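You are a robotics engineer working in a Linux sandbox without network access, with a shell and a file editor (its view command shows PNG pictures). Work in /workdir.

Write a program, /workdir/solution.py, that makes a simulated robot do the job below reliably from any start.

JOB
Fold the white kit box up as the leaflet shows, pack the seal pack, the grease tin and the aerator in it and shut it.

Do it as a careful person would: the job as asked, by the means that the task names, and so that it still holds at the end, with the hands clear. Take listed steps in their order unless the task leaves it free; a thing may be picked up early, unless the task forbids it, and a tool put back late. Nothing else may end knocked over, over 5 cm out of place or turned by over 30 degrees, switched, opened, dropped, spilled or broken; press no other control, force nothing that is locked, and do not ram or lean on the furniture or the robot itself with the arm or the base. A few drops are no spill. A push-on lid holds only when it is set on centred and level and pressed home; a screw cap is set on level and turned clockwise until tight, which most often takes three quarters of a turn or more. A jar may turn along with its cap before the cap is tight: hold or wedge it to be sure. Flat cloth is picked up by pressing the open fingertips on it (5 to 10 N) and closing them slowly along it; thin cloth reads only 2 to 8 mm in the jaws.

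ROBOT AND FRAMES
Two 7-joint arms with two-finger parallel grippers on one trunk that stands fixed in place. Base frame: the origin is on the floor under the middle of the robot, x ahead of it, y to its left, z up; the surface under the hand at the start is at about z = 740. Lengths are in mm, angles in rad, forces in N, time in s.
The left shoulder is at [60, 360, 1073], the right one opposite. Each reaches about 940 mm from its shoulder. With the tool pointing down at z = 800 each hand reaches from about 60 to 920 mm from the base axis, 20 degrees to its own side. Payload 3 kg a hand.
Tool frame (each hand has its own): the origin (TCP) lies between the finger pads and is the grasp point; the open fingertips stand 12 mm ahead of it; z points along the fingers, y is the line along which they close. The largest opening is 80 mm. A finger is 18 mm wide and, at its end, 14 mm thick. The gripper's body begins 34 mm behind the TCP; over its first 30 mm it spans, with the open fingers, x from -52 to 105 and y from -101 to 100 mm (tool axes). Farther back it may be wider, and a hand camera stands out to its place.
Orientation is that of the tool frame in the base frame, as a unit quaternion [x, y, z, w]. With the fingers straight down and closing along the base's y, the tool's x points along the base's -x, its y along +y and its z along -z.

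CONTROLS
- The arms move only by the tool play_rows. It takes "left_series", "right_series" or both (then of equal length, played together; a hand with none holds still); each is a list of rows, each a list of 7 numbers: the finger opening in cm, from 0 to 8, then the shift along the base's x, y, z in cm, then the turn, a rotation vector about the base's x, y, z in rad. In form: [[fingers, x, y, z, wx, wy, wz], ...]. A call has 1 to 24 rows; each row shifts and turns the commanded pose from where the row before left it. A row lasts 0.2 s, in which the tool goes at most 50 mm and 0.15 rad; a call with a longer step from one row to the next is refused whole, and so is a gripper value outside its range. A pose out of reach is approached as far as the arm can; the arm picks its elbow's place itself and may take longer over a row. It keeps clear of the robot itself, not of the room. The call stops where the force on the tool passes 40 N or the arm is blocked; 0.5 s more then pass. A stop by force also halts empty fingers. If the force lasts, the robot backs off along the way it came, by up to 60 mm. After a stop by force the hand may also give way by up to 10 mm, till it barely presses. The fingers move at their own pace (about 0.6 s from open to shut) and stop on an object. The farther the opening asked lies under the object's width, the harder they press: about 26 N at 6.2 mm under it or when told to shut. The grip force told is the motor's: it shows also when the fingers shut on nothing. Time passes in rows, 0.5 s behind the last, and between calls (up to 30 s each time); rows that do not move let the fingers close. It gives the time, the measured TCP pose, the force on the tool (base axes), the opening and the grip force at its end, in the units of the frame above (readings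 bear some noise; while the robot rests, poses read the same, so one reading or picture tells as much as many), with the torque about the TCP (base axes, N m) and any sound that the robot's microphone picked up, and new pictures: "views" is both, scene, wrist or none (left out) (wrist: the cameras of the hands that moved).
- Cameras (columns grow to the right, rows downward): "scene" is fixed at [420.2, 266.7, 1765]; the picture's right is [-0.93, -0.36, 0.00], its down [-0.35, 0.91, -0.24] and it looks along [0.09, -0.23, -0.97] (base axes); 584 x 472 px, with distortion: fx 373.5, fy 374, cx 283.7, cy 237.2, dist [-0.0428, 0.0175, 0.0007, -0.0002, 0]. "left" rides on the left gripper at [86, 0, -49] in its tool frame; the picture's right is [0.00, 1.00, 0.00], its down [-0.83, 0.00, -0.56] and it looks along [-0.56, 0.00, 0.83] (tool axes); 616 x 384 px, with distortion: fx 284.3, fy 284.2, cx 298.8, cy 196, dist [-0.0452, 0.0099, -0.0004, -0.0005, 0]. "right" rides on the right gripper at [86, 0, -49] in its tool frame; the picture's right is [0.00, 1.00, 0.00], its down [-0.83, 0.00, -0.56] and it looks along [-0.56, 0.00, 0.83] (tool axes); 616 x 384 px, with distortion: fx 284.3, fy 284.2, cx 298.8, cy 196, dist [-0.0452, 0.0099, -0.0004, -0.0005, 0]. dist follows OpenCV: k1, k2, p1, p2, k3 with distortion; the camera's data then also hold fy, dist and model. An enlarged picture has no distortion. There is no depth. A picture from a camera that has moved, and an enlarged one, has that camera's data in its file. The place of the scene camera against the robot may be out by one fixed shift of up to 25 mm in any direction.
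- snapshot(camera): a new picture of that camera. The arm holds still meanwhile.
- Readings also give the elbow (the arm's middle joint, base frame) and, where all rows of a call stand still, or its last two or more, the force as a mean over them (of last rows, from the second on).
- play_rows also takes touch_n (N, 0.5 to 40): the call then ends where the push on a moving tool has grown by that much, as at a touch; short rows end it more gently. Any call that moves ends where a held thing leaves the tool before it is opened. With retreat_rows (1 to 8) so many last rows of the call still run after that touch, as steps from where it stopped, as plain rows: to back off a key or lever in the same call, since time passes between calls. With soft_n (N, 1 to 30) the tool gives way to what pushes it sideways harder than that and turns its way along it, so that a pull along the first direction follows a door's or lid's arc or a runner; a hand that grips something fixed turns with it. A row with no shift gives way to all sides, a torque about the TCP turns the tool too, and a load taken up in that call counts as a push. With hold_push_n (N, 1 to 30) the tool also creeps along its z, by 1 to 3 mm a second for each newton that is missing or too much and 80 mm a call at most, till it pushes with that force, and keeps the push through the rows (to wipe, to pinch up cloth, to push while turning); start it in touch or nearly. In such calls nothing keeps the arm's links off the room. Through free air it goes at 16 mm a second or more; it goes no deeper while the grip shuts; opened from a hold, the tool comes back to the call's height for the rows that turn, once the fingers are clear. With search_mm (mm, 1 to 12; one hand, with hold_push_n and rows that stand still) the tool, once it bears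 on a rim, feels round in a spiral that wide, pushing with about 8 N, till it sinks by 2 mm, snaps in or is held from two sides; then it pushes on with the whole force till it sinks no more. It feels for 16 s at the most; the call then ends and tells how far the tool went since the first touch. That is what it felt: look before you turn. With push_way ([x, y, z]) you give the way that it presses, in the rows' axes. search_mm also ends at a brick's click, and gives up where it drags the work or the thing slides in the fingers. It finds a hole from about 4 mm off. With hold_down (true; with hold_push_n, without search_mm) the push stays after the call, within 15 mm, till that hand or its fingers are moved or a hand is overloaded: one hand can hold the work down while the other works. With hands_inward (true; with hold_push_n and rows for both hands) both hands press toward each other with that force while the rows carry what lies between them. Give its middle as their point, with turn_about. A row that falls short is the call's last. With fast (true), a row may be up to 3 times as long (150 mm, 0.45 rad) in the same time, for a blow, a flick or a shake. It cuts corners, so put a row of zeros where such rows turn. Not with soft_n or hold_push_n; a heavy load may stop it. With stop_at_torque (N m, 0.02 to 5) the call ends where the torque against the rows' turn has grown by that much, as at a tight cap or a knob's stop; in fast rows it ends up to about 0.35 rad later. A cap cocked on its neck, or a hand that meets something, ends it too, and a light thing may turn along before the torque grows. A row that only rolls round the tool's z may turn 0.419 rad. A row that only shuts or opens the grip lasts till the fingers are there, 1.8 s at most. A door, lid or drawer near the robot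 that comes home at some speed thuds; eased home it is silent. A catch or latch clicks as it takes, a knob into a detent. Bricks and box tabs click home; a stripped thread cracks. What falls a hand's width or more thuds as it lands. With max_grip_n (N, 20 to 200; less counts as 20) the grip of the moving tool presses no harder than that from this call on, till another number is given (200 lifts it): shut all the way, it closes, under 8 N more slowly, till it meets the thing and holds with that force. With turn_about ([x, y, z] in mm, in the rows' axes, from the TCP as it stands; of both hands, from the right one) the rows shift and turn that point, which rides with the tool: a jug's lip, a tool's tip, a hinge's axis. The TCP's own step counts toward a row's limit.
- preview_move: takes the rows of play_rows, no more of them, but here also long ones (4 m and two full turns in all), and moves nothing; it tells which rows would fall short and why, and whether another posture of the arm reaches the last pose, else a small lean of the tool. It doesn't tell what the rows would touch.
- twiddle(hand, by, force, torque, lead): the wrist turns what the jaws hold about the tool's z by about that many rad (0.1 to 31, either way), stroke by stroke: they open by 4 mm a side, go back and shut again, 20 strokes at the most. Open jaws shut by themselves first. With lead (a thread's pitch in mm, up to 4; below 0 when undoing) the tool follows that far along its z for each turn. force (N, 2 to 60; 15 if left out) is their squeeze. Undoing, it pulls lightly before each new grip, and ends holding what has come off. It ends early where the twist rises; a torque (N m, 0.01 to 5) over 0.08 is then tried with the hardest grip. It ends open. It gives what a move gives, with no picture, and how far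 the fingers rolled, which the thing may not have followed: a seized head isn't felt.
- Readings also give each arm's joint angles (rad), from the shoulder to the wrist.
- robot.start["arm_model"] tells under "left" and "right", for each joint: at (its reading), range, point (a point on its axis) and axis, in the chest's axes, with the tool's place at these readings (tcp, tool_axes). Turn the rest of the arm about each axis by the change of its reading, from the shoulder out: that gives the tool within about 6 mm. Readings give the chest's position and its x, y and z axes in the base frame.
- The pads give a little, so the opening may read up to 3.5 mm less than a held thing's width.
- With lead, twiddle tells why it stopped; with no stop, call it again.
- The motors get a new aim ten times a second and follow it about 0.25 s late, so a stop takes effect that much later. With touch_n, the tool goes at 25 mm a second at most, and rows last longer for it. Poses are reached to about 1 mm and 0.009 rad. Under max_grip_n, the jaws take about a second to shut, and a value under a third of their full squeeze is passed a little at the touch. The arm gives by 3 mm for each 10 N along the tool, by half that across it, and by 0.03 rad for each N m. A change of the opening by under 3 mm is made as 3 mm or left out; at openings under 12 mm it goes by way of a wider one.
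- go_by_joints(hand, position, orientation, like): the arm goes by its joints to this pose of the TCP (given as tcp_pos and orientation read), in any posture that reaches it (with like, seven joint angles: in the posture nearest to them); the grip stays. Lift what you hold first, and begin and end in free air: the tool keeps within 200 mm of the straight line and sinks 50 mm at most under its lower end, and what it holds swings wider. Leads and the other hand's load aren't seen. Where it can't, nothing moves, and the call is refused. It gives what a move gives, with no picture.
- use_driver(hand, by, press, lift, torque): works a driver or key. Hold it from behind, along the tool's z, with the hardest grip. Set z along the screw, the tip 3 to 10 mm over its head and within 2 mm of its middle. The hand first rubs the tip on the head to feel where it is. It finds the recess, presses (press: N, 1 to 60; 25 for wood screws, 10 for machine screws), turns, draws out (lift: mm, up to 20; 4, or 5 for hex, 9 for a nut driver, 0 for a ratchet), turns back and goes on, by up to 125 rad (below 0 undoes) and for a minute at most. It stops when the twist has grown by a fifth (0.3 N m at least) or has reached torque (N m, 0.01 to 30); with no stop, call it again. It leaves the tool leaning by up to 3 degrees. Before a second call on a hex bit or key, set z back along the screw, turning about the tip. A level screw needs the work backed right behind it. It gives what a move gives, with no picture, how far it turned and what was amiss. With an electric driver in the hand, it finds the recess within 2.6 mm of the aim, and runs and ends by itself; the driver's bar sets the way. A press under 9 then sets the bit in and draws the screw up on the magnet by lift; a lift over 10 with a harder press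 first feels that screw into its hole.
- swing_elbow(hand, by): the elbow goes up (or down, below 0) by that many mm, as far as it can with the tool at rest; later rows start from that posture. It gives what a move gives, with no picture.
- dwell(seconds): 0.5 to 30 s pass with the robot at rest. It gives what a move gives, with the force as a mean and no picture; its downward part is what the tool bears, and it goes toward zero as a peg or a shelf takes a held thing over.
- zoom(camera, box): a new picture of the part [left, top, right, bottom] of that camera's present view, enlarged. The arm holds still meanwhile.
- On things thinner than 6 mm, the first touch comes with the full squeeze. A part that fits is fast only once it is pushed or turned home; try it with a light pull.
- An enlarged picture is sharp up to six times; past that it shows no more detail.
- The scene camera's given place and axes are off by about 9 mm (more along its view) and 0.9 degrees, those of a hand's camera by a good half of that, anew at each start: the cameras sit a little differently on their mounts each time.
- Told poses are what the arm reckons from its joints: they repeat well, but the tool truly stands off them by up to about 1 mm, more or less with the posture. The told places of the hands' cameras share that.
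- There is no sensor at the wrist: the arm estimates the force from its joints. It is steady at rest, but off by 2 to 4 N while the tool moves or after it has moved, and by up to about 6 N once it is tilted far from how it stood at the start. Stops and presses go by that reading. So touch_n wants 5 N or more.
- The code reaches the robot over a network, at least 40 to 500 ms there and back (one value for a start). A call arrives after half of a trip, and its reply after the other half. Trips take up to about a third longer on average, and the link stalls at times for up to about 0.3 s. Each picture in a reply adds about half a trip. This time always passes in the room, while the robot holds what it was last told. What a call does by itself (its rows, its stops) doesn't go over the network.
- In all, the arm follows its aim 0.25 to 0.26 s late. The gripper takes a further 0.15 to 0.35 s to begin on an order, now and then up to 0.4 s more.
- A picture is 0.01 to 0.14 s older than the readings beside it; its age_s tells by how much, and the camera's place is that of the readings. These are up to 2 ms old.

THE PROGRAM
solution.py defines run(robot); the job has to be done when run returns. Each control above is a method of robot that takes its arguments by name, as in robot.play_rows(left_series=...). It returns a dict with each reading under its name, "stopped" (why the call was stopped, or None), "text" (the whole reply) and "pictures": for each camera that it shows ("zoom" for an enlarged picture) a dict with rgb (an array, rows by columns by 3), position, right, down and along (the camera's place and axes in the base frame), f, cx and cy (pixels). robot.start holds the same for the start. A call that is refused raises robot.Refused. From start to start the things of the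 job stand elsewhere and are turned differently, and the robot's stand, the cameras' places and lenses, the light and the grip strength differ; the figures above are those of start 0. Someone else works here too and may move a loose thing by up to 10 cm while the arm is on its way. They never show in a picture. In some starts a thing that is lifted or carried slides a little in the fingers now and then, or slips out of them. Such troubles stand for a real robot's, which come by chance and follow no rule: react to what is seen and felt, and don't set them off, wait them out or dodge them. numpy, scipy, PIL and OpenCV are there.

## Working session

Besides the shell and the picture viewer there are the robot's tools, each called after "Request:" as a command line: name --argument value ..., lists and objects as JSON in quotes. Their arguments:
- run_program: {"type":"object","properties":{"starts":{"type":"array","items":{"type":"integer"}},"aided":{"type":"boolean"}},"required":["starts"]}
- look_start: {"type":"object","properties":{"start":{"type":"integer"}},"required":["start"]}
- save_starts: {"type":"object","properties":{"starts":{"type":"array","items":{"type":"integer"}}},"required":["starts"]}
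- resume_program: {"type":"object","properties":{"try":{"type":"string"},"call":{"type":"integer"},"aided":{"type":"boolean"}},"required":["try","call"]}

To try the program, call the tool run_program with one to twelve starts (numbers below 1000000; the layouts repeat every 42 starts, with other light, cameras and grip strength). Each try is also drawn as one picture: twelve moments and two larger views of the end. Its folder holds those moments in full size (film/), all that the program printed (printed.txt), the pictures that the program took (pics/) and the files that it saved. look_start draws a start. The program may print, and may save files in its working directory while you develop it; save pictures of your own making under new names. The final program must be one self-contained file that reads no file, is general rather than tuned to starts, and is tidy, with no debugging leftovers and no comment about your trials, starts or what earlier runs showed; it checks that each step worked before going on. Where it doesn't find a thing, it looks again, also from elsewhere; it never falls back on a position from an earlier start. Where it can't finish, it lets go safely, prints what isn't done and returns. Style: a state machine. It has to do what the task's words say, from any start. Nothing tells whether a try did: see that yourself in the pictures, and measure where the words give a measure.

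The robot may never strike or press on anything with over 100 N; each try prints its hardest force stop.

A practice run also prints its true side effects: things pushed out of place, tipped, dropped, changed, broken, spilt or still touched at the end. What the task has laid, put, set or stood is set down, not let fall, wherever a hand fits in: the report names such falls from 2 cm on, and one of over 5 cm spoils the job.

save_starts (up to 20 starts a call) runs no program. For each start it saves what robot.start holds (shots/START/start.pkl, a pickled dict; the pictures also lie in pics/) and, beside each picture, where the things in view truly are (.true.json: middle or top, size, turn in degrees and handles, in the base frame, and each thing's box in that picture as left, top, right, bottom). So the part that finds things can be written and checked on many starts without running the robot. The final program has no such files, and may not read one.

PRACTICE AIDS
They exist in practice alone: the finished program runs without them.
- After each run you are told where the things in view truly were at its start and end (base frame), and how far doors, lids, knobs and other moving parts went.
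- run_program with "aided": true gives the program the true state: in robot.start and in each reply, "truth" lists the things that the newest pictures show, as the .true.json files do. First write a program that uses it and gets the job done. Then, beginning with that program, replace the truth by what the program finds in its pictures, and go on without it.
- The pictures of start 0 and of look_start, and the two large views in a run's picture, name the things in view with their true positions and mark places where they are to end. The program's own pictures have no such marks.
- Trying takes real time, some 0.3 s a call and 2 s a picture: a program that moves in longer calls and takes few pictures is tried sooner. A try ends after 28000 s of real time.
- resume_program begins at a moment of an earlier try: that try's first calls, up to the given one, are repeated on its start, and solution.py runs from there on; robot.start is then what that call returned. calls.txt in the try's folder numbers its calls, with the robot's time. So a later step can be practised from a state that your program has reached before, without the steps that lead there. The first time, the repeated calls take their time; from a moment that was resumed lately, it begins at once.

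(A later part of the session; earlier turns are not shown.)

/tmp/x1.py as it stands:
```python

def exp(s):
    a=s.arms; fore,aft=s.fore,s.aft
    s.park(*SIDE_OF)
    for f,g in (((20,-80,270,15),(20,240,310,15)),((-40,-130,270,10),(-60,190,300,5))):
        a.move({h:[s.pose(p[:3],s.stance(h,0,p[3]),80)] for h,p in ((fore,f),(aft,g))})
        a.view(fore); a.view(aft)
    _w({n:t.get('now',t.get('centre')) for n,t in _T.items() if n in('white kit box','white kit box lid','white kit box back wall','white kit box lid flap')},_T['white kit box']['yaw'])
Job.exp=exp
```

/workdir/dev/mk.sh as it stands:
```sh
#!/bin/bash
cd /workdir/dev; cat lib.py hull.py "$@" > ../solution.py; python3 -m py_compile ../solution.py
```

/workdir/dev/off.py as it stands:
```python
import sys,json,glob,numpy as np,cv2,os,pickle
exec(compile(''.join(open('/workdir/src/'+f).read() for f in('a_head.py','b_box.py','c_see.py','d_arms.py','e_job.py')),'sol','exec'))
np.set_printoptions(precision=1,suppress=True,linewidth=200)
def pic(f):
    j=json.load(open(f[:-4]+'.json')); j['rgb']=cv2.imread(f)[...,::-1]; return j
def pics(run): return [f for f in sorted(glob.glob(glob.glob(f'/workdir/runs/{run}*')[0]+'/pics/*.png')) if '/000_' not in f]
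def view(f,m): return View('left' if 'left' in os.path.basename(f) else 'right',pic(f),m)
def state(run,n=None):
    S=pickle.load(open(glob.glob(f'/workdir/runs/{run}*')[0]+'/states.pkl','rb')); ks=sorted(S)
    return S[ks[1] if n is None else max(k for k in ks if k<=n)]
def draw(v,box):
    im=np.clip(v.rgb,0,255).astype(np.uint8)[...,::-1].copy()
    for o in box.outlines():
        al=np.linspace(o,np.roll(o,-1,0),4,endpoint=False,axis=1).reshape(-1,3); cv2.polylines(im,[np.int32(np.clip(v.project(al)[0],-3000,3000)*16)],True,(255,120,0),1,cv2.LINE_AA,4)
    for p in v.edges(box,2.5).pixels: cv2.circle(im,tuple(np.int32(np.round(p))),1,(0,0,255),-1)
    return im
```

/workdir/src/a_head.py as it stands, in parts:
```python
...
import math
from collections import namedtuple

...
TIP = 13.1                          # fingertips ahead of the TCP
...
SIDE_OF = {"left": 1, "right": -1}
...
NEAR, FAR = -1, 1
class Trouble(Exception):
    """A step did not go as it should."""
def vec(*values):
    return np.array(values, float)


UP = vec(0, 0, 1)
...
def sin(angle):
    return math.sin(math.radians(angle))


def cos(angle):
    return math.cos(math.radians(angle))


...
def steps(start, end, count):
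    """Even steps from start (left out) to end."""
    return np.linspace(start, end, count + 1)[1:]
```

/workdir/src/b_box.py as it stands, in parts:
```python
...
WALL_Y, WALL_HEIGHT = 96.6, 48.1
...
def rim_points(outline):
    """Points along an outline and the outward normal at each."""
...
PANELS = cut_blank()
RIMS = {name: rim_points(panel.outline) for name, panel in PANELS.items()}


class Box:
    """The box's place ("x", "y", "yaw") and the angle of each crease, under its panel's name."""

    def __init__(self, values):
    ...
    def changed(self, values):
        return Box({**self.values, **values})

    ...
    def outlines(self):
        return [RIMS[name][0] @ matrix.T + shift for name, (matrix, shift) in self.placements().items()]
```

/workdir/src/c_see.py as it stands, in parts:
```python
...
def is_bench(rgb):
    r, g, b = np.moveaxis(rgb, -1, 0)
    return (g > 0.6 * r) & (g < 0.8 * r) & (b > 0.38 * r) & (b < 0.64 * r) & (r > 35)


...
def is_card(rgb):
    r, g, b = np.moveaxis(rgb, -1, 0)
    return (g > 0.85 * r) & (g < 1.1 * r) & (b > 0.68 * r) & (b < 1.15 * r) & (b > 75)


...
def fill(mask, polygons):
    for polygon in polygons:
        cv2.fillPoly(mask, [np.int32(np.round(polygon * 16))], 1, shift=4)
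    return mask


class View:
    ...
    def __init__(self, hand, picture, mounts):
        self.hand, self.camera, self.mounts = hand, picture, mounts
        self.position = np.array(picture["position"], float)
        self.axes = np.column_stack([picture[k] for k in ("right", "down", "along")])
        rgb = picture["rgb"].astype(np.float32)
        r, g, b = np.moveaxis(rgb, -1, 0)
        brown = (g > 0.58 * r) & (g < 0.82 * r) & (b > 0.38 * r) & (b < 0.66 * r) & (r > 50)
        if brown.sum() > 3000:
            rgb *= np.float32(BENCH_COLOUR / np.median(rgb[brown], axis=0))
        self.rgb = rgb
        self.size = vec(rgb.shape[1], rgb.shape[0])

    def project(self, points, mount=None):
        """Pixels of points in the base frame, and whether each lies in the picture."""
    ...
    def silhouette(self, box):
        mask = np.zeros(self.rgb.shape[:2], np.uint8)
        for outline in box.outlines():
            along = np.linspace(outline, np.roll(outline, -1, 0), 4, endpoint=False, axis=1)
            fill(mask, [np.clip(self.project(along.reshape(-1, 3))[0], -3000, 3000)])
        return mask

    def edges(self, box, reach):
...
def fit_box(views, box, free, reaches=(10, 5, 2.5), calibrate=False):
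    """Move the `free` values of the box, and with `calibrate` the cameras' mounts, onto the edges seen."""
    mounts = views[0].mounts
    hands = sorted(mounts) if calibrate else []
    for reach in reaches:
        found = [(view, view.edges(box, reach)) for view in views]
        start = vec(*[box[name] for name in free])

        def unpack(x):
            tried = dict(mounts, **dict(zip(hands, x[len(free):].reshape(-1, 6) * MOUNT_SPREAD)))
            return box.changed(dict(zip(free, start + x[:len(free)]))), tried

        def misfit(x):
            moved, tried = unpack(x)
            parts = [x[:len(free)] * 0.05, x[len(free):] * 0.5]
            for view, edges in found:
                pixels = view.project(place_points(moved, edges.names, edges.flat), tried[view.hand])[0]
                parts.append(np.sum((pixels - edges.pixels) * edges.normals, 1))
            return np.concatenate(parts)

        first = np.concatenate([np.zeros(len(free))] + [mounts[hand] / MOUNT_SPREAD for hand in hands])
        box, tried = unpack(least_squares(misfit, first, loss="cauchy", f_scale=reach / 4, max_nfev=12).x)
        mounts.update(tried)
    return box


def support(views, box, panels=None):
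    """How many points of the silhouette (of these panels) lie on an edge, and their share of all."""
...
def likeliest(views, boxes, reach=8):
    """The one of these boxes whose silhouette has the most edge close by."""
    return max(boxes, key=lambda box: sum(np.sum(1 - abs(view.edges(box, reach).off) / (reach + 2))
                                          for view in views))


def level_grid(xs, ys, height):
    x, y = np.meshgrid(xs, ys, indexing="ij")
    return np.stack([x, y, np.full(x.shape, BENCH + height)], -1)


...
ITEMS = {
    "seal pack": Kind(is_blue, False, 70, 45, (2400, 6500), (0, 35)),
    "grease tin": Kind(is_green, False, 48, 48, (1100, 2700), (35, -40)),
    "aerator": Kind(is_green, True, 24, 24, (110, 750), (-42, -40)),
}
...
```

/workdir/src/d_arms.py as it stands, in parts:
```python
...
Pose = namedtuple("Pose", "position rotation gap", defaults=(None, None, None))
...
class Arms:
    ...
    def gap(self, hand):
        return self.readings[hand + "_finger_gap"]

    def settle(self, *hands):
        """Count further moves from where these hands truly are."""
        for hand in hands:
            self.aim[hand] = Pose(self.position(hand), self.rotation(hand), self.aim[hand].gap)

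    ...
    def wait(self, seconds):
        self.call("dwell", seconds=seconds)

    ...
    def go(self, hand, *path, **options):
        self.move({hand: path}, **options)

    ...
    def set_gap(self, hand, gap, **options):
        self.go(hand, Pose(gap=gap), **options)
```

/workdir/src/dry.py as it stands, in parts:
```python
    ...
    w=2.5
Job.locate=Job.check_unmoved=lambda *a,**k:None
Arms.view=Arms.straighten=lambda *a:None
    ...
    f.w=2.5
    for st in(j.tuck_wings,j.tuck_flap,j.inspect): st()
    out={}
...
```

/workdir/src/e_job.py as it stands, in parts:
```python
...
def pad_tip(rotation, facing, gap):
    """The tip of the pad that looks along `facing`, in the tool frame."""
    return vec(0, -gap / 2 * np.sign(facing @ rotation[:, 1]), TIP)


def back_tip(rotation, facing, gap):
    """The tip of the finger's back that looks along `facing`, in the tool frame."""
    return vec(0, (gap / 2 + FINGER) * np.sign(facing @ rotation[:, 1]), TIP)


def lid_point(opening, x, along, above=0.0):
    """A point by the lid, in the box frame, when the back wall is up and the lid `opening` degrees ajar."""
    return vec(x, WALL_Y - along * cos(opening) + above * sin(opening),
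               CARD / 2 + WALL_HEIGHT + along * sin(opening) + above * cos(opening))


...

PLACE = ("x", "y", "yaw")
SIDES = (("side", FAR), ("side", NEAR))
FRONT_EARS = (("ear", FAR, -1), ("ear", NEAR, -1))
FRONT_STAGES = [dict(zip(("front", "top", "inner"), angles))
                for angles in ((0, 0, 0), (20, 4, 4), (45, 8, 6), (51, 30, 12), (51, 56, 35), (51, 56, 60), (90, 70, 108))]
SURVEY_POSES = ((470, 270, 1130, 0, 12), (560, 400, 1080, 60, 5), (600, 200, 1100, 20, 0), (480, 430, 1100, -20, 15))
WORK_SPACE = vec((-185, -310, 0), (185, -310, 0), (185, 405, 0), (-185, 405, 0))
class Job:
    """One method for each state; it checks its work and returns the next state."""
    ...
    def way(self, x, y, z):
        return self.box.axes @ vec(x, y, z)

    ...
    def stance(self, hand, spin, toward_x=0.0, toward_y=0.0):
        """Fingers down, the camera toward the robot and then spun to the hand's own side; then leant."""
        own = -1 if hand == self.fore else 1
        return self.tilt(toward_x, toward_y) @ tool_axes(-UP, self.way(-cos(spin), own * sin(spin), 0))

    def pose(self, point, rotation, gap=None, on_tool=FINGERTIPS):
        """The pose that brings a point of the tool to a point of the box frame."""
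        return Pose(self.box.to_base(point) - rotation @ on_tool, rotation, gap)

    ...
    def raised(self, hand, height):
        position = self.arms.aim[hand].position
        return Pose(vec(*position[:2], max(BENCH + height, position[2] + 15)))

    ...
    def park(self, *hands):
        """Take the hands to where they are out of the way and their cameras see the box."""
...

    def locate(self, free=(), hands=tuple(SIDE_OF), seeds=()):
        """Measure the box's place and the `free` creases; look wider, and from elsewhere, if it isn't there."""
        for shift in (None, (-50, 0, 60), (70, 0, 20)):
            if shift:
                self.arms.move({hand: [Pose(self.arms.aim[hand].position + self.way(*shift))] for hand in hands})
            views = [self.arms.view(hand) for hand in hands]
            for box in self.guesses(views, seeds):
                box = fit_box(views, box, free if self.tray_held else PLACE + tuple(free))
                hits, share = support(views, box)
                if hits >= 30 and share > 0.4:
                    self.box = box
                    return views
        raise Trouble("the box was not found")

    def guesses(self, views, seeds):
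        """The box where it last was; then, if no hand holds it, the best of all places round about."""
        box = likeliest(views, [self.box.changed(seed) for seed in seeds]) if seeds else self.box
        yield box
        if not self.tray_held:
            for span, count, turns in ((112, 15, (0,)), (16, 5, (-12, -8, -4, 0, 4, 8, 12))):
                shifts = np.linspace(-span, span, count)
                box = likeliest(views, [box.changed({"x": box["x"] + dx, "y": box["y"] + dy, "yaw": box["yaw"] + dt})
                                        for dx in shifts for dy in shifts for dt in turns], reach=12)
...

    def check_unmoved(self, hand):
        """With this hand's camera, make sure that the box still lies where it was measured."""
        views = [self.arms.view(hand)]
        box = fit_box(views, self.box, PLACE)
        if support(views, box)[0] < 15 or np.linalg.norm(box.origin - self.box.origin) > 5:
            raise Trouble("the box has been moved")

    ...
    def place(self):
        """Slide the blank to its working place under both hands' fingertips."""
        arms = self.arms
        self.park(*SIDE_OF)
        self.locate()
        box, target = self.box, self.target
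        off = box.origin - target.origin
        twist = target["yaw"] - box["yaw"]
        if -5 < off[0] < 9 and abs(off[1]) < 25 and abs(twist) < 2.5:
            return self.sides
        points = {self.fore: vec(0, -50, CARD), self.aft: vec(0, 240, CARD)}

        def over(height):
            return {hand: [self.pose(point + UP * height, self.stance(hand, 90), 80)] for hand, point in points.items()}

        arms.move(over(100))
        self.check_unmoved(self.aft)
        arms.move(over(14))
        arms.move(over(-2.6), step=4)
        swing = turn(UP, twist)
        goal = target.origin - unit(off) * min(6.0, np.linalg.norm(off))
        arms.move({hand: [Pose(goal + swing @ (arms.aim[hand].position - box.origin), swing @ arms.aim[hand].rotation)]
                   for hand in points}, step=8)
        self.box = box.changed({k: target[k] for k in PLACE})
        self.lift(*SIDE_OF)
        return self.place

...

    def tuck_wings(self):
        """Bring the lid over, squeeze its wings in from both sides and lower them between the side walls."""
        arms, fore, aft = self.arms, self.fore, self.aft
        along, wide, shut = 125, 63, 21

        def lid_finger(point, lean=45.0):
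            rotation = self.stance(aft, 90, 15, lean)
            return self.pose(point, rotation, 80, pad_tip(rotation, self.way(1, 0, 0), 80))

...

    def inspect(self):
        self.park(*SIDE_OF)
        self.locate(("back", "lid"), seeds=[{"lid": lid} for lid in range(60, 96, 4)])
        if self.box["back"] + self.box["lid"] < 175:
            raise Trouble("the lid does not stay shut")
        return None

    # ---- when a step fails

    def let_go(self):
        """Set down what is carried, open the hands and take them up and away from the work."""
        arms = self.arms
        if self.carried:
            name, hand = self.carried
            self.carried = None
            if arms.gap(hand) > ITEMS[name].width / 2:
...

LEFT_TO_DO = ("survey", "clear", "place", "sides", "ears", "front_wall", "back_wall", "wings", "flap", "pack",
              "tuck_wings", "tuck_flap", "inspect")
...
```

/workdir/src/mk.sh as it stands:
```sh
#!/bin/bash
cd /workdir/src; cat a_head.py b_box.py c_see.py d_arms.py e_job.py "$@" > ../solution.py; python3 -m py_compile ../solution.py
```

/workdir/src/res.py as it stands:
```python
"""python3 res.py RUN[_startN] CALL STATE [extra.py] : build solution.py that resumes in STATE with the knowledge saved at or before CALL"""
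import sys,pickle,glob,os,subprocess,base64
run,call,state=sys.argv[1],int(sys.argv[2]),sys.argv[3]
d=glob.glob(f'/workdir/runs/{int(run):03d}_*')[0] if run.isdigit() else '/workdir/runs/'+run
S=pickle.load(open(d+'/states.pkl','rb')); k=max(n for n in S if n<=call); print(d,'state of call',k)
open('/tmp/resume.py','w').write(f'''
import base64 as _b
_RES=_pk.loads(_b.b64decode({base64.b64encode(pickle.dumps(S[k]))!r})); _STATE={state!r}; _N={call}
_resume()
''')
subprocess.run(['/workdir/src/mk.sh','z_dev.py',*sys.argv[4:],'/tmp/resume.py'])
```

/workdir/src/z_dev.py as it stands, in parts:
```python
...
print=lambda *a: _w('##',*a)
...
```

Request:
resume_program --try "068_start17" --call 347 --aided true

```text
start 17: the program ran to its end; ended at 757 s after 8 calls; force stops 0; side effects: none; picture: runs/076_start17/film.png
truly, at the start (base frame, mm): white kit box middle [654.0, 20.0, 741.0], turned -17.0 degrees; seal pack middle [480.0, 241.0, 750.0], turned -156.0 degrees; white kit box inside top [654.0, 21.0, 743.0], turned -17.0 degrees; grease tin middle [569.0, 372.0, 750.0], turned -121.0 degrees; aerator middle [608.0, -270.0, 749.0], turned 168.0 degrees; white kit box left lid wing middle [623.0, 280.0, 741.0], turned to 0.0 degrees (shut 90.0, open 0.0); white kit box lid middle [723.0, 245.0, 741.0], turned to 0.0 degrees (shut 90.0, open 0.0); white kit box left back ear middle [579.0, 168.0, 741.0], turned to 0.0 degrees (shut 90.0, open 0.0); white kit box lid flap middle [756.0, 352.0, 741.0], turned to 0.0 degrees (shut 90.0, open 0.0); white kit box inner wall middle [603.0, -148.0, 741.0], turned to 0.0 degrees (shut 90.0, open 0.0); white kit box back wall middle [689.0, 135.0, 741.0], turned to -0.0 degrees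 (shut 90.0, open 0.0); white kit box wall top middle [610.0, -122.0, 741.0], turned to -0.0 degrees (shut 90.0, open 0.0); white kit box left front ear middle [508.0, -64.0, 741.0], turned to -0.0 degrees (shut 90.0, open 0.0); white kit box front wall middle [619.0, -96.0, 741.0], turned to -0.0 degrees (shut 90.0, open 0.0); white kit box right lid wing middle [825.0, 217.0, 741.0], turned to 0.0 degrees (shut 90.0, open 0.0); white kit box left side middle [543.0, 54.0, 741.0], turned to 0.0 degrees (shut 90.0, open 0.0)
truly, at the end (base frame, mm): white kit box middle [561.0, -84.0, 741.0], turned -1.0 degrees; seal pack middle [563.0, -54.0, 753.0], turned -91.0 degrees; white kit box inside top [561.0, -83.0, 743.0], turned -1.0 degrees; grease tin middle [596.0, -132.0, 753.0], turned -137.0 degrees; aerator middle [518.0, -133.0, 752.0], turned -177.0 degrees; white kit box lid flap middle [566.0, 136.0, 947.0], turned to 53.4 degrees (shut 90.0, open 0.0); white kit box left lid wing middle [468.0, 86.0, 861.0], turned to 60.0 degrees (shut 90.0, open 0.0); white kit box lid middle [565.0, 97.0, 850.0], turned to 20.6 degrees (shut 90.0, open 0.0); white kit box wall top middle [559.0, -178.0, 790.0], turned to 81.3 degrees (shut 90.0, open 0.0); white kit box right lid wing middle [661.0, 82.0, 861.0], turned to 59.4 degrees (shut 90.0, open 0.0); white kit box front wall middle [559.0, -181.0, 766.0], turned to 89.5 degrees (shut 90.0, open 0.0); white kit box inner wall middle [559.0, -174.0, 767.0], turned to 97.7 degrees (shut 90.0, open 0.0); white kit box left side middle [470.0, -82.0, 766.0], turned to 90.7 degrees (shut 90.0, open 0.0); white kit box left back ear middle [499.0, 12.0, 765.0], turned to 86.8 degrees (shut 90.0, open 0.0); white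 kit box back wall middle [563.0, 31.0, 757.0], turned to 38.7 degrees (shut 90.0, open 0.0); white kit box right side middle [653.0, -86.0, 766.0], turned to 88.7 degrees (shut 90.0, open 0.0)
truly, parts that move: white kit box left lid wing turns from 90 (shut) to 0 (open) degrees: 0 at the start, 0 to 103 on the way, 60 at the end; white kit box lid turns from 90 (shut) to 0 (open) degrees: 0 at the start, -1.6 to 44 on the way, 20.6 at the end; white kit box left back ear turns from 90 (shut) to 0 (open) degrees: 0 at the start, -10.1 to 135.2 on the way, 86.8 at the end; white kit box lid flap turns from 90 (shut) to 0 (open) degrees: 0 at the start, -10.2 to 92.1 on the way, 53.4 at the end; white kit box inner wall turns from 90 (shut) to 0 (open) degrees: 0 at the start, 0 to 108.7 on the way, 97.7 at the end; white kit box back wall turns from 90 (shut) to 0 (open) degrees: -0 at the start, -2.8 to 86.5 on the way, 38.7 at the end; white kit box wall top turns from 90 (shut) to 0 (open) degrees: -0 at the start, -0 to 97.3 on the way, 81.3 at the end; white kit box left front ear turns from 90 (shut) to 0 (open) degrees: -0 at the start, -9.8 to 134.5 on the way, 89.6 at the end
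```

```bash
cd /workdir/src; tail -3 ../runs/076_start17/log.txt | cut -c1-300; python3 res.py 068_start25 389 exp /tmp/x1.py
```

```text
353  F[-0 -1 -1]g79.9 A[-0 2 -2]g79.9   
{'white kit box': [561.0, -84.0, 741.0], 'white kit box lid flap': 53.4, 'white kit box lid': 20.6, 'white kit box back wall': 38.7} -1.0
## The box is folded, packed and shut.
/workdir/runs/068_start25 state of call 389
```

Request:
resume_program --try "068_start25" --call 389 --aided true

```text
start 25: the program ran to its end; ended at 764 s after 8 calls; force stops 2, the hardest at 46 N; side effects: none; picture: runs/077_start25/film.png
truly, at the start (base frame, mm): white kit box middle [597.0, 86.0, 741.0], turned -180.0 degrees; seal pack middle [417.0, 246.0, 750.0], turned -106.0 degrees; white kit box inside top [597.0, 85.0, 743.0], turned -180.0 degrees; grease tin middle [734.0, 342.0, 750.0], turned 153.0 degrees; aerator middle [498.0, -433.0, 749.0], turned 150.0 degrees; white kit box right lid wing middle [493.0, -154.0, 741.0], turned to 0.0 degrees (shut 90.0, open 0.0); white kit box lid middle [599.0, -150.0, 741.0], turned to 0.0 degrees (shut 90.0, open 0.0); white kit box lid flap middle [599.0, -261.0, 741.0], turned to 0.0 degrees (shut 90.0, open 0.0); white kit box right back ear middle [482.0, -35.0, 741.0], turned to 0.0 degrees (shut 90.0, open 0.0); white kit box back wall middle [598.0, -35.0, 741.0], turned to -0.0 degrees (shut 90.0, open 0.0); white kit box inner wall middle [595.0, 261.0, 741.0], turned to 0.0 degrees (shut 90.0, open 0.0); white kit box wall top middle [596.0, 234.0, 741.0], turned to -0.0 degrees (shut 90.0, open 0.0); white kit box front wall middle [596.0, 207.0, 741.0], turned to -0.0 degrees (shut 90.0, open 0.0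); white kit box right front ear middle [480.0, 208.0, 741.0], turned to -0.0 degrees (shut 90.0, open 0.0); white kit box left lid wing middle [704.0, -152.0, 741.0], turned to 0.0 degrees (shut 90.0, open 0.0); white kit box left front ear middle [711.0, 210.0, 741.0], turned to -0.0 degrees (shut 90.0, open 0.0)
truly, at the end (base frame, mm): white kit box middle [568.0, 134.0, 741.0], turned 177.0 degrees; aerator middle [531.0, 177.0, 752.0], turned 161.0 degrees; white kit box lid flap middle [571.0, 185.0, 908.0], turned to 54.2 degrees (shut 90.0, open 0.0); white kit box right lid wing middle [479.0, 118.0, 839.0], turned to 87.6 degrees (shut 90.0, open 0.0); white kit box lid middle [566.0, 99.0, 851.0], turned to 55.8 degrees (shut 90.0, open 0.0); white kit box wall top middle [573.0, 227.0, 790.0], turned to 83.5 degrees (shut 90.0, open 0.0); white kit box left lid wing middle [655.0, 109.0, 839.0], turned to 85.2 degrees (shut 90.0, open 0.0); white kit box inner wall middle [573.0, 224.0, 767.0], turned to 95.6 degrees (shut 90.0, open 0.0); white kit box front wall middle [573.0, 231.0, 766.0], turned to 89.4 degrees (shut 90.0, open 0.0); white kit box right side middle [477.0, 139.0, 766.0], turned to 90.3 degrees (shut 90.0, open 0.0); white kit box left side middle [660.0, 129.0, 766.0], turned to 88.8 degrees (shut 90.0, open 0.0); white kit box right back ear middle [498.0, 44.0, 765.0], turned to 89.1 degrees (shut 90.0, open 0.0); white kit box back wall middle [562.0, 34.0, 765.0], turned to 82.0 degrees (shut 90.0, open 0.0)
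truly, parts that move: white kit box right lid wing turns from 90 (shut) to 0 (open) degrees: 0 at the start, 0 to 107.3 on the way, 87.6 at the end; white kit box lid turns from 90 (shut) to 0 (open) degrees: 0 at the start, 0 to 58.4 on the way, 55.8 at the end; white kit box lid flap turns from 90 (shut) to 0 (open) degrees: 0 at the start, 0 to 54.4 on the way, 54.2 at the end; white kit box right back ear turns from 90 (shut) to 0 (open) degrees: 0 at the start, 0 to 115 on the way, 89.1 at the end; white kit box back wall turns from 90 (shut) to 0 (open) degrees: -0 at the start, -0 to 82.3 on the way, 82 at the end; white kit box inner wall turns from 90 (shut) to 0 (open) degrees: 0 at the start, 0 to 97.9 on the way, 95.6 at the end; white kit box wall top turns from 90 (shut) to 0 (open) degrees: -0 at the start, -0 to 83.5 on the way, 83.5 at the end; white kit box front wall turns from 90 (shut) to 0 (open) degrees: -0 at the start, -0 to 89.5 on the way, 89.4 at the end
```

```bash
cd /workdir; tail -3 runs/077_start25/log.txt | cut -c1-300; ls runs/076_start17/pics runs/077_start25/pics | grep png
```

```text
395  F[-3 -0 -0]g80.1 A[-1 -1 0]g79.8   
{'white kit box': [568.0, 134.0, 741.0], 'white kit box lid flap': 54.2, 'white kit box lid': 55.8, 'white kit box back wall': 82.0} 177.0
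## The box is folded, packed and shut.
399_right.png
403_right.png
404_left.png
406_right.png
407_left.png
448_left.png
449_right.png
451_left.png
452_right.png
```

```bash
cd /workdir; cat > /tmp/a.py <<'EOF'
exec(open('/workdir/dev/off.py').read())
rows=[]
for run,n,d,fs,tr in (('068_start17',347,'076_start17',('403_right','404_left'),dict(x=561,y=-83.5,yaw=359,back=38.7,lid=20.6)),('068_start25',389,'077_start25',('448_left','449_right'),{**dict(x=568,y=133.5,yaw=177,back=82,lid=55.8),('wing',1):86,('wing',-1):86})):
    S=state(run,n); m=S['mounts']; b=Box(S['box']).changed(tr)
    rows.append(np.hstack([draw(view(f'/workdir/runs/{d}/pics/{f}.png',m),b) for f in fs]))
cv2.imwrite('/tmp/o.png',np.vstack(rows))
EOF
python3 /tmp/a.py
```

```text
(no output)
```

View /tmp/o.png

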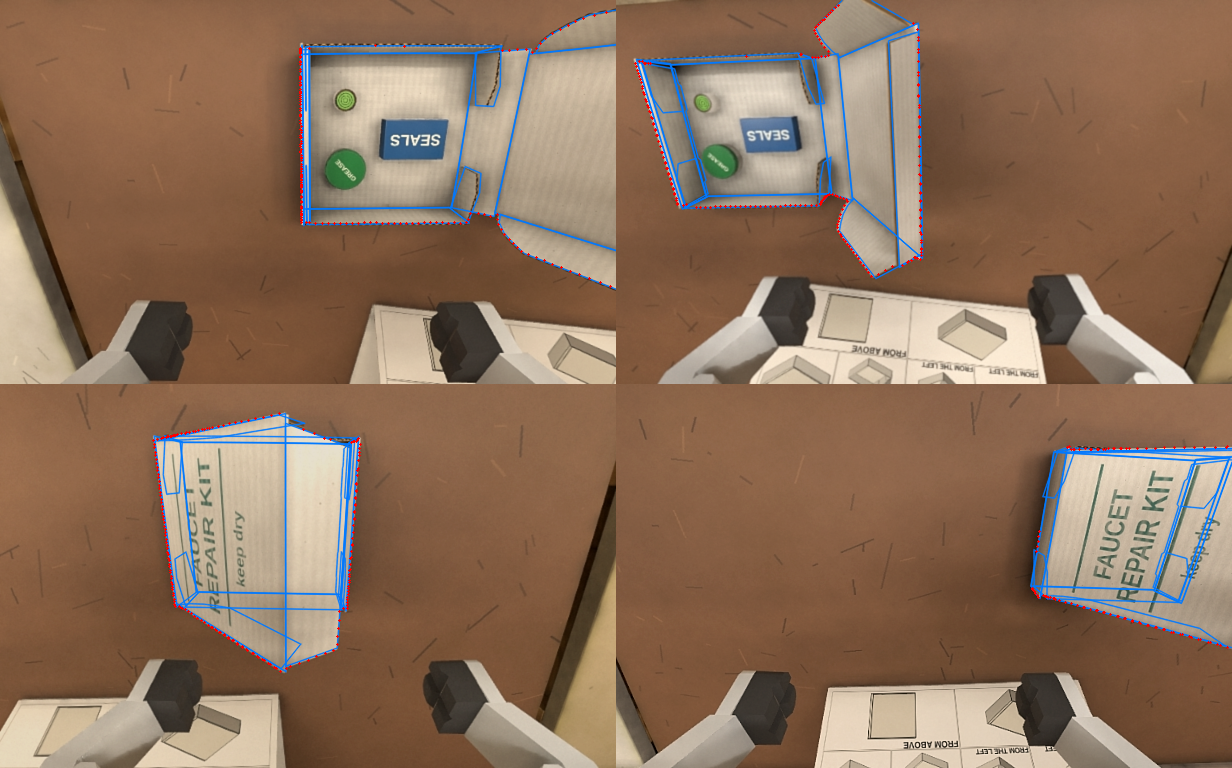

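```bash
cd /workdir; python3 - <<'EOF'
p='src/c_see.py'; s=open(p).read()
s=s.replace('''        self.size = vec(rgb.shape[1], rgb.shape[0])
''','''        self.size = vec(rgb.shape[1], rgb.shape[0])
        self.evidence = np.float32(is_card(rgb)) - np.float32(is_bench(rgb))
''')
s=s.replace('''        mask = np.zeros(self.rgb.shape[:2], np.uint8)
        for outline in box.outlines():
            along = np.linspace(outline, np.roll(outline, -1, 0), 4, endpoint=False, axis=1)
            fill(mask, [np.clip(self.project(along.reshape(-1, 3))[0], -3000, 3000)])
        return mask
''','''        rims = [np.linspace(outline, np.roll(outline, -1, 0), 4, endpoint=False, axis=1).reshape(-1, 3)
                for outline in box.outlines()]
        pixels = np.clip(self.project(np.vstack(rims))[0], -3000, 3000)
        return fill(np.zeros(self.rgb.shape[:2], np.uint8), np.split(pixels, np.cumsum([len(r) for r in rims])[:-1]))
''')
s=s.replace('''def level_grid(''','''def cover(views, box):
    """How much card lies within the box's silhouette, less how much bench."""
    return sum(cv2.sumElems(view.evidence * view.silhouette(box))[0] for view in views)


def slide_onto(views, box, free, seeds):
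    """A coarse search from far off: change one value at a time for as long as more card gets covered."""
    best = cover(views, box)
    for step in (32, 16, 8, 4):
        while True:
            changes = [{name: box[name] + by / (1 if name in ("x", "y") else 3)} for name in free for by in (step, -step)]
            if "back" in free:
                changes += [{"back": box["back"] + by, "lid": box["lid"] - by} for by in (step / 2, -step / 2)]
            score, change = max(((cover(views, box.changed(c)), c) for c in changes + seeds), key=lambda pair: pair[0])
            if score <= best:
                break
            best, box = score, box.changed(change)
    return box


def find_box(views, box, free, seeds):
    """Fit the box from where it last was and from the likeliest of the seeds; if that is poor, search wider."""
    box = likeliest(views, [box.changed(seed) for seed in seeds]) if seeds else box
    found = fit_box(views, box, free)
    if support(views, found)[1] < 0.7:
        other = fit_box(views, slide_onto(views, box, free, seeds[::len(seeds) // 8 + 1]), free)
        found = max(found, other, key=lambda fit: support(views, fit)[0])
    return found


def level_grid(''')
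open(p,'w').write(s)
EOF
cat > /tmp/a.py <<'EOF'
exec(open('/workdir/dev/off.py').read())
import time
W=(('wing',1),('wing',-1))
seeds=[{'back':b,'lid':l,W[0]:w,W[1]:w} for b,l,w in ((28,18,60),(38,20,60),(48,25,62),(58,35,65),(82,45,86),(84,56,87),(86,68,88),(88,80,88),(89,90,89))]
rng=np.random.default_rng(0)
for run,n,d,fs,tr in (('068_start17',347,'076_start17',('403_right','404_left'),dict(x=561,y=-83.5,yaw=359,back=38.7,lid=20.6)),('068_start25',389,'077_start25',('448_left','449_right'),dict(x=568,y=133.5,yaw=177,back=82,lid=55.8)),('068_start25',389,'077_start25',('451_left','452_right'),dict(x=568,y=133.5,yaw=177,back=82,lid=55.8))):
    S=state(run,n); m=S['mounts']; vs=[view(f'/workdir/runs/{d}/pics/{f}.png',m) for f in fs]
    for k,amp in enumerate((0,8,20,50,90,90)):
        a=rng.uniform(0,360); b=Box(S['box']).changed(dict(x=tr['x']+amp*cos(a),y=tr['y']+amp*sin(a),yaw=tr['yaw']+rng.uniform(-1,1)*amp/8))
        t=time.time(); r=find_box(vs,b,PLACE+('back','lid','flap')+W,seeds)
        print(amp,vec(*[r[k]-tr[k] for k in tr]),vec(r['flap'],r[W[0]],r[W[1]]),'%d %.2f'%support(vs,r),'%.1fs'%(time.time()-t))
EOF
python3 /tmp/a.py
```

```text
0 [ 0.2 -2.4 -0.2 -0.9  0.9] [55.7 62.3 59.7] 290 0.69 1.3s
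8 [ 0.2 -2.5 -0.2 -1.   1. ] [55.1 62.3 59.7] 290 0.69 2.6s
20 [ 0.2 -2.4 -0.2 -1.   1.1] [54.8 62.4 59.7] 291 0.68 2.4s
50 [ 0.2 -2.5 -0.2 -1.1  1.1] [55.2 62.3 59.7] 289 0.68 4.4s
90 [ 0.2 -2.4 -0.2  1.1 -2.2] [167.5  62.5  58.6] 300 0.72 3.5s
90 [ 0.2 -2.5 -0.2 -1.1  1.1] [55.4 62.3 59.8] 290 0.68 3.3s
0 [-0.1  1.1 -0.5 -1.7  1.6] [ 53.9 202.2 207.8] 294 0.69 2.5s
8 [-0.1  1.  -0.5 -1.5  1.4] [ 54.  187.9 204. ] 278 0.65 2.2s
20 [ 0.2  1.  -0.4 -1.5  1.4] [ 54.8 178.4  81.8] 249 0.62 3.6s
50 [-12.9  22.4   0.4 -51.3  35.5] [17.4 98.2 65. ] 47 0.12 2.6s
90 [-0.2  1.1 -0.5 -1.7  1.6] [ 53.7 202.1 189.9] 284 0.68 2.7s
90 [-0.7 -7.9 -0.4  9.7 -9.8] [ 35.  187.5  83.5] 209 0.56 2.9s
0 [-0.1  2.3 -0.5 -3.1  3. ] [ 53.9 184.5  87.4] 343 0.68 2.0s
8 [-0.1  2.3 -0.5 -3.1  3. ] [ 53.9 184.6  87.4] 343 0.68 2.2s
20 [-0.1  2.3 -0.5 -3.1  3. ] [ 53.9 185.1  87.4] 344 0.68 3.5s
50 [-0.1  2.3 -0.5 -3.1  3. ] [ 53.9 184.8  87.4] 344 0.68 4.0s
90 [-0.2  2.3 -0.5 -3.1  3. ] [ 53.9 185.7  87.4] 344 0.68 2.2s
90 [-0.1  2.3 -0.5 -3.1  3. ] [ 54.  183.3  73.4] 349 0.65 2.7s
```

```bash
cd /workdir; python3 - <<'EOF'
p='src/c_see.py'; s=open(p).read()
a=s.index('def slide_onto('); b=s.index('def level_grid(')
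s=s[:a]+'''def slide_onto(views, box, free):
    """A coarse search from far off: change the box step by step for as long as more card gets covered."""
    moves = [move for move in ({"x": 1}, {"y": 1}, {"yaw": 0.3}, {"lid": 0.4}, {"back": 0.5, "lid": -0.5})
             if set(move) <= set(free)]
    best = cover(views, box)
    for step in (32, 16, 8, 4):
        while moves:
            boxes = [box.changed({name: box[name] + by * size for name, size in move.items()})
                     for move in moves for by in (step, -step)]
            scores = [cover(views, tried) for tried in boxes]
            if max(scores) <= best:
                break
            best, box = max(scores), boxes[np.argmax(scores)]
    return box


def find_box(views, box, free, seeds):
    """Fit the box from where it last was, with the likeliest of the seeds' creases; if that is poor, search wider."""
    boxes = [box.changed(seed) for seed in seeds] or [box]
    fits = [fit_box(views, likeliest(views, boxes), free)]
    if support(views, fits[0])[1] < 0.63:
        for start in boxes[::len(boxes) // 4 + 1]:
            slid = slide_onto(views, start, free)
            fits.append(fit_box(views, likeliest(views, [slid] + [slid.changed(seed) for seed in seeds]), free,
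                                reaches=(14, 10, 5, 2.5)))
    return max(fits, key=lambda fit: math.prod(support(views, fit)))


'''+s[b:]
s=s.replace('''        mounts.update(tried)
    return box''','''        box = box.changed({name: np.clip(box[name], -10, 100) for name in free if name not in PLACE})
        mounts.update(tried)
    return box''')
open(p,'w').write(s)
p='src/b_box.py'; s=open(p).read()
s=s.replace('''RIMS = {name: rim_points(panel.outline) for name, panel in PANELS.items()}
''','''RIMS = {name: rim_points(panel.outline) for name, panel in PANELS.items()}
PLACE = ("x", "y", "yaw")
SIDES = (("side", FAR), ("side", NEAR))
WINGS = (("wing", FAR), ("wing", NEAR))
FRONT_EARS = (("ear", FAR, -1), ("ear", NEAR, -1))
''')
open(p,'w').write(s)
p='src/e_job.py'; s=open(p).read()
s=s.replace('''PLACE = ("x", "y", "yaw")
SIDES = (("side", FAR), ("side", NEAR))
FRONT_EARS = (("ear", FAR, -1), ("ear", NEAR, -1))
''','')
open(p,'w').write(s)
EOF
python3 /tmp/a.py
```

```text
0 [ 0.2 -2.5 -0.2 -1.1  1.1] [55.2 62.3 59.7] 289 0.68 0.4s
8 [ 0.2 -2.5 -0.2 -1.   1. ] [55.1 62.3 59.7] 290 0.69 0.6s
20 [ 0.2 -2.4 -0.2 -1.   1.1] [54.8 62.4 59.7] 291 0.68 0.5s
50 [ 0.2 -2.5 -0.2 -1.   1.1] [55.2 62.3 59.7] 290 0.68 3.5s
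90 [ 0.2 -2.4 -0.2 -1.   1. ] [55.4 62.3 59.7] 290 0.69 3.7s
90 [ 0.2 -2.5 -0.2 -1.1  1.1] [55.1 62.3 59.8] 290 0.68 3.7s
0 [-0.2  1.  -0.4 -1.6  1.4] [ 53.8 100.   96.4] 199 0.50 4.0s
8 [-0.1  1.  -0.4 -1.6  1.4] [ 53.8 100.  100. ] 198 0.49 4.5s
20 [-0.1  1.  -0.5 -1.5  1.1] [ 53.5 100.   91.5] 203 0.51 4.4s
50 [-0.1  1.  -0.4 -1.6  1.5] [ 54.  100.   83.4] 207 0.52 4.6s
90 [-0.1  1.  -0.4 -1.5  1.3] [ 53.9 100.  100. ] 196 0.49 4.9s
90 [-0.2  1.  -0.4 -1.6  1.4] [ 53.6 100.   90.8] 200 0.50 5.0s
0 [-0.1  2.3 -0.5 -3.1  3. ] [ 53.9 100.   87.4] 323 0.64 0.6s
8 [-0.1  2.3 -0.5 -3.1  3. ] [ 53.9 100.   87.5] 322 0.64 0.6s
20 [-0.1  2.3 -0.5 -3.1  3. ] [ 53.9 100.   87.4] 321 0.64 0.6s
50 [-0.1  2.3 -0.5 -3.1  3. ] [ 53.9 100.   87.4] 322 0.64 4.9s
90 [-0.2  2.3 -0.5 -3.1  3. ] [ 54.  100.   87.4] 322 0.64 5.3s
90 [-0.2  2.3 -0.5 -3.1  3. ] [ 53.9 100.   87.5] 321 0.64 5.4s
```

```bash
cd /workdir; python3 - <<'EOF'
p='src/e_job.py'; s=open(p).read()
a=s.index('    def locate(self'); b=s.index('    def check_unmoved(')
s=s[:a]+'''    def locate(self, free=(), hands=tuple(SIDE_OF), seeds=()):
        """Measure the box's place and the `free` creases; look again from elsewhere if it isn't found."""
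        for shift in (None, (-50, 0, 60), (90, 0, 0)):
            if shift:
                self.arms.move({hand: [Pose(self.arms.aim[hand].position + self.way(*shift))] for hand in hands})
            views = [self.arms.view(hand) for hand in hands]
            box = find_box(views, self.box, (() if self.tray_held else PLACE) + tuple(free), seeds)
            hits, share = support(views, box)
            if hits >= 30 and share > 0.38:
                self.box = box
                return views
        raise Trouble("the box was not found")

    def look_over(self):
        """Measure the folded box and its lid from above; return the fore hand's view."""
        ahead = -150 if self.box["back"] > 75 else -85
        places = {self.fore: (20, ahead, 270), self.aft: (20, ahead + 320, 310)}
        self.arms.move({hand: [self.raised(hand, point[2]), self.pose(point, self.stance(hand, 0, 15), 80)]
                        for hand, point in places.items()})
        return self.locate(("back", "lid", "flap", *WINGS), list(places), [{}] + LID_STAGES)[0]

'''+s[b:]
s=s.replace('''SURVEY_POSES =''','''LID_STAGES = [{"back": back, "lid": lid, "flap": flap, **dict.fromkeys(WINGS, wing)} for back, lid, flap, wing in (
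    (28, 18, 55, 60), (38, 20, 55, 60), (48, 25, 55, 62), (58, 35, 55, 65), (82, 45, 55, 86), (84, 56, 55, 87),
    (86, 68, 55, 88), (88, 80, 55, 88), (88, 80, 88, 88), (89, 91, 88, 89))]
SURVEY_POSES =''')
s=s.replace('''        self.park(*SIDE_OF)
        self.locate(("back", "lid"))
        name = next((name for name in ITEMS if name not in self.packed), None)
        if name is None:
            return self.tuck_wings
''','''        self.look_over()
        name = next((name for name in ITEMS if name not in self.packed), None)
        if name is None:
            return self.shut
        self.park(*SIDE_OF)
''')
a=s.index('    def tuck_wings(self):'); b=s.index('    # ---- when a step fails')
s=s[:a]+'''    def shut(self):
        """See how far the lid has got, and choose the next step by that."""
        self.look_over()
        opening = 180 - self.box["back"] - self.box["lid"]
        if opening > 55 or min(self.box[wing] for wing in WINGS) < 72:
            return self.tuck_wings
        if opening > 5:
            return self.tuck_flap
        return None

    def lid_finger(self, point, lean):
        """A pose of the aft hand by the tip of its near finger; the far one hangs beside the lid."""
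        rotation = self.stance(self.aft, 90, 15, lean)
        return self.pose(point, rotation, 80, pad_tip(rotation, self.way(1, 0, 0), 80))

    def bring_lid_over(self, opening, along):
        """While the fore hand holds the front wall, push the lid from behind until it is only this far open."""
        arms, fore, aft = self.arms, self.fore, self.aft

        def wall(height, gap):
            return self.pose((0, -93.2, height), self.stance(fore, 0), gap)

        self.park(aft)
        arms.move({aft: [self.lid_finger((48, 320, 270), 30), self.lid_finger((48, 300, 125), 70)],
                   fore: [wall(270, 36), wall(110, 36)]})
        self.check_unmoved(fore)
        arms.settle(*SIDE_OF)
        arms.go(fore, wall(65, 36), wall(36, 36), step=15)
        arms.set_gap(fore, 0)
        if not 7 < arms.gap(fore) < 12:
            raise Trouble("the front wall is not between the fingers")
        arc = [self.lid_finger((48, WALL_Y + 171 * cos(slope), 171 * sin(slope)), min(70, 135 - slope))
               for slope in range(46, 90, 8)]
        arms.go(aft, *arc, *[self.lid_finger(lid_point(a, 48, along, 1.4), 45) for a in steps(95, opening, 4)],
                step=10)
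        arms.set_gap(fore, 30)

    def tuck_wings(self):
        """Squeeze the lid's wings in from both sides and lower them between the side walls."""
        arms, fore, aft = self.arms, self.fore, self.aft
        along, wide, low = 125, 63, 21

        def lid_finger(opening, x):
            return self.lid_finger(lid_point(opening, x, along, 1.4), min(45, opening))

        def wing_finger(opening, x):
            rotation = self.stance(fore, 90, -20, min(30, opening - 12))
            return self.pose(lid_point(opening, -x, along + 10, -16), rotation, 80,
                             back_tip(rotation, self.way(1, 0, 0), 80))

        self.bring_lid_over(wide, along)
        arms.go(fore, self.raised(fore, 85), self.pose((-60, -170, 130), self.stance(fore, 45, 0, -10), 80),
                self.pose((-190, -60, 170), self.stance(fore, 90, -10)), wing_finger(wide, 125))
        arms.settle(fore)
        arms.move({aft: [lid_finger(wide, 3.5)], fore: [wing_finger(wide, 81)]}, step=4)
        openings = steps(wide, low, 18)
        arms.move({aft: [lid_finger(a, 3.5) for a in openings], fore: [wing_finger(a, 81) for a in openings]},
                  touch_n=20)
        arms.move({aft: [lid_finger(low, 30)], fore: [wing_finger(low, 115)]}, step=8)
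        self.box = self.box.changed({"back": 87, "lid": 93 - low, **dict.fromkeys(WINGS, 88)})
        self.park(*SIDE_OF)
        return self.shut

    def tuck_flap(self):
        """With the aft hand as a stop behind the box, bend the flap under and press the lid home."""
        arms, fore, aft = self.arms, self.fore, self.aft
        ajar, caught = 21, 10.5

        def stop(y, height):
            return self.pose((0, y, height), self.stance(aft, 90, 0, 22), 0, vec(-9, 0, TIP))

        def astride(opening, along, gap, above=1.4):
            rotation = self.stance(fore, 0, 0, opening - 20)
            return self.pose(lid_point(opening, 0, along, above), rotation, gap,
                             pad_tip(rotation, self.way(0, -1, 0), gap))

        self.park(aft)
        arms.move({aft: [stop(130, 150), stop(125, 40)],
                   fore: [self.pose((0, -120, 270), self.stance(fore, 0), 80), astride(ajar, 150, 80, 70)]})
        arms.settle(*SIDE_OF)
        arms.move({aft: [stop(97, 40)], fore: [astride(ajar, 150, 80)]}, step=8)
        arms.go(fore, *[astride(ajar, 150 - 22 * t, 80 - 30 * t) for t in steps(0, 1, 10)])
        arms.go(fore, *[astride(a, 128, 50) for a in steps(ajar, caught, 7)])
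        arms.go(fore, astride(caught, 160, 50), step=8)
        arms.go(fore, *[astride(a, 160, 50) for a in steps(caught, -1.2, 7)])
        arms.wait(5)
        arms.shift(fore, 60 * UP, step=10)
        arms.go(aft, stop(125, 40), step=10)
        self.box = self.box.changed({"back": 88, "lid": 92, "flap": 88})
        self.park(*SIDE_OF)
        return self.shut

'''+s[b:]
a=s.index('LEFT_TO_DO = ')
s=s[:a]+'''STATES = ("survey", "clear", "place", "sides", "ears", "front_wall", "back_wall", "wings", "flap", "pack",
          "shut", "tuck_wings", "tuck_flap")
AFTER_TROUBLE = {"tuck_wings": "shut", "tuck_flap": "shut"}


def run(robot):
    job = Job(robot)
    state, visits, failures = job.survey, Counter(), Counter()
    while state:
        name = state.__name__
        visits[name] += 1
        if visits[name] > 12 or failures[name] > 2:
            print("Not done:", ", ".join(STATES[STATES.index(name):]))
            return
        try:
            state = state()
        except Trouble as trouble:
            print(f"{name}: {trouble}")
            failures[name] += 1
            state = getattr(job, AFTER_TROUBLE.get(name, name))
            try:
                job.let_go()
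            except Trouble as second:
                print(f"while letting go: {second}")
    print("The box is folded, packed and shut.")
'''
open(p,'w').write(s)
EOF
cd src; sed -i 's/from collections import namedtuple/from collections import Counter, namedtuple/' a_head.py; sed -i 's/LEFT_TO_DO/STATES/' z_dev.py
sed -i 's/for st in(j.tuck_wings,j.tuck_flap,j.inspect): st()/for st in(j.shut,j.tuck_wings,j.shut,j.tuck_flap,j.shut): (setattr(f,"w",9.3),st())/; s/Job.locate=Job.check_unmoved=lambda \*a,\*\*k:None/Job.locate=Job.check_unmoved=lambda *a,**k:[None]\nJob.check_grip=lambda *a:None\nJob.lock_inner_wall=(lambda f:lambda s:(setattr(s.arms.robot,"w",9.3),f(s),setattr(s.arms.robot,"w",2.5)))(Job.lock_inner_wall)/' dry.py
python3 dry.py 8 555,85,180 555,-85,0 620,85,180 620,-85,0 510,85,180
```

```text
(555.0, 85.0, 180.0) calls 219 twist_wing r7 0.01
(555.0, -85.0, 0.0) calls 220 twist_wing l7 0.01
(620.0, 85.0, 180.0) calls 219 twist_wing r7 0.00
(620.0, -85.0, 0.0) calls 220 twist_wing l7 0.00
(510.0, 85.0, 180.0) calls 219 fold_over 0@:993(17,24); twist_wing r7 0.00
```

```bash
cd /workdir; python3 lg.py 68 -s sides | awk '/== 068_start(12)$/{p=1} /== 068_start(22|5|17|25|27)$/{p=0} p' | grep -v let_go | cut -c1-170 | sed 's/<sides//' | head -60
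```

```text
== 068_start12
>> sides at 65 clock 83.6
66 park:704 F[-1 0 1]g79.6 A[-1 0 0]
= LOCATE x=544.0 y=84.7 yaw=179.2 side+=0.2 side-=0.1 sup 421 0.99 err [0. 1.7] -0.2
69 hold_down:883 F[-1 0 1]g79.6 A[0 -1 0]
71 hold_down:885 F[0 -1 0]g79.6 A[1 0 1]
72 hold_down:886 F[0 -1 0]g79.6 A[-5 3 24]
73 press_with<hold_down:719 F[0 -1 0]g79.6 A[-3 1 25]
74 press_with<hold_down:719 F[0 -1 0]g79.6 A[-3 1 28]
75 press_with:719 F[0 -1 0]g79.6 A[-3 1 28]
76 press_with:719 F[0 -1 0]g79.6 A[-5 0 28]
77 break_crease<<genexpr>:926 F[0 0 2]g79.6 A[-5 0 29]
78 break_crease<<genexpr>:929 F[-2 -1 7]g79.2 A[-5 0 28]
79 break_crease<<genexpr>:932 F[14 1 2] A[-6 1 29]
80 break_crease<<genexpr>:934 F[12 0 -1] A[-8 1 30] box@542,83,744/180/1 lid=2 ls=10
81 break_crease<<genexpr>:934 F[16 -2 -1] A[-9 1 31] box@540,83,748/-180/2 ls=19
82 break_crease<<genexpr>:934 F[10 -3 6] A[-8 0 30] box@540,84,741/-180/0 lid=0 ls=47
83 break_crease<<genexpr>:941 F[11 -3 6] A[-8 0 30]
84 break_crease<<genexpr>:942 F[0 -2 1]g79.6 A[-8 0 29] ls=22
85 fold_over:950 F[-2 0 1]g79.6 A[-8 0 29]
86 fold_over:952 F[-1 0 1]g79.6 A[-8 0 30]
87 fold_over:954 F[6 0 9] A[-8 0 29] lfe=-2 ls=137 lbe=-2
88 fold_over:957 F[4 -1 8] A[-7 0 29] lfe=-7 ls=140 lbe=-8
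89 fold_over:958 F[0 0 0]g79.6 A[-8 0 30] lfe=-1 ls=82 lbe=-1
90 press_with:719 F[-1 0 0]g79.6 A[1 -2 24]
91 press_with:719 F[-1 -1 0]g79.6 A[3 -2 26]
92 break_crease<<genexpr>:926 F[-1 1 0]g79.6 A[1 -2 29]
93 break_crease<<genexpr>:929 F[0 -2 7] A[1 -1 29]
94 break_crease<<genexpr>:932 F[1 0 0]g79.6 A[2 1 3] STOP stopped in row 3 (left hand): the force on the tool passed its limit at 40 N (the readings are from after the st
## sides: stopped in row 3 (left hand): the force on the tool passed its limit at 40 N (the readings are from after the stop); the commanded pose is now the measured one
>> sides at 102 clock 145.2
103 park:704 F[1 -1 1]g79.6 A[0 0 0]
104 park:706 F[1 -1 1]g79.6 A[0 -1 0]
= LOCATE x=540.9 y=83.4 yaw=179.5 side+=82.1 side-=-0.4 sup 393 0.99 err [0.2 1.4] -0.5
107 hold_down:883 F[0 -1 1]g79.6 A[1 0 0]
109 hold_down:885 F[0 -1 1]g79.6 A[1 0 0]
110 hold_down:886 F[0 -1 1]g79.6 A[-6 2 24]
111 press_with<hold_down:719 F[0 -1 1]g79.6 A[-3 0 25]
112 press_with<hold_down:719 F[0 -1 1]g79.6 A[-2 1 27]
113 press_with:719 F[0 -1 1]g79.6 A[3 -1 28]
114 press_with:719 F[1 -1 1]g79.6 A[4 -1 28]
115 break_crease<<genexpr>:926 F[0 0 0]g79.6 A[3 -1 28]
116 break_crease<<genexpr>:929 F[-1 2 6] A[4 -1 27]
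117 break_crease<<genexpr>:932 F[-17 -6 8] A[5 -1 26]
118 break_crease<<genexpr>:934 F[-11 -3 -1] A[6 -2 25] box@544,81,744/179/0 lid=2 rs=7
119 break_crease<<genexpr>:934 F[-14 -1 -1] A[9 -1 24]g79.6 box@547,80,751/178/3 lid=4 rs=12
120 break_crease<<genexpr>:934 F[-15 -3 8] A[11 -1 24]g79.2 box@548,80,742/178/0 lid=0 rs=42
121 break_crease<<genexpr>:941 F[-15 -3 7] A[10 -1 24]g79.2
122 break_crease<<genexpr>:942 F[-1 1 0]g79.6 A[9 -1 25]g79.2 rs=19
123 fold_over:950 F[-1 0 -1]g79.6 A[9 -1 25]g79.2
124 fold_over:952 F[-1 1 2]g79.6 A[9 0 26]g79.2
125 fold_over:954 F[-5 0 14] A[10 -1 24]g79.2 rfe=-2 rs=138 rbe=-2
126 fold_over:957 F[-2 1 11] A[10 -1 24]g79.2 rfe=-10 rs=141 rbe=-10
127 fold_over:958 F[0 1 1]g79.6 A[9 0 25]g79.2 rfe=-1 rs=83 rbe=-1
128 let_up:890 F[0 0 1]g79.6 A[9 -1 25]g79.2
129 park<let_up:704 F[1 1 1]g79.6 A[9 -1 25]g79.2
130 park<let_up:706 F[1 1 2]g79.6 A[9 -1 25]g79.2
131 lift<let_up:693 F[0 1 0]g79.6 A[0 0 0] box@545,80,742/178/0
>> sides at 131 clock 198.9
132 park:704 F[-1 0 0]g79.6 A[-1 -1 -1]
```

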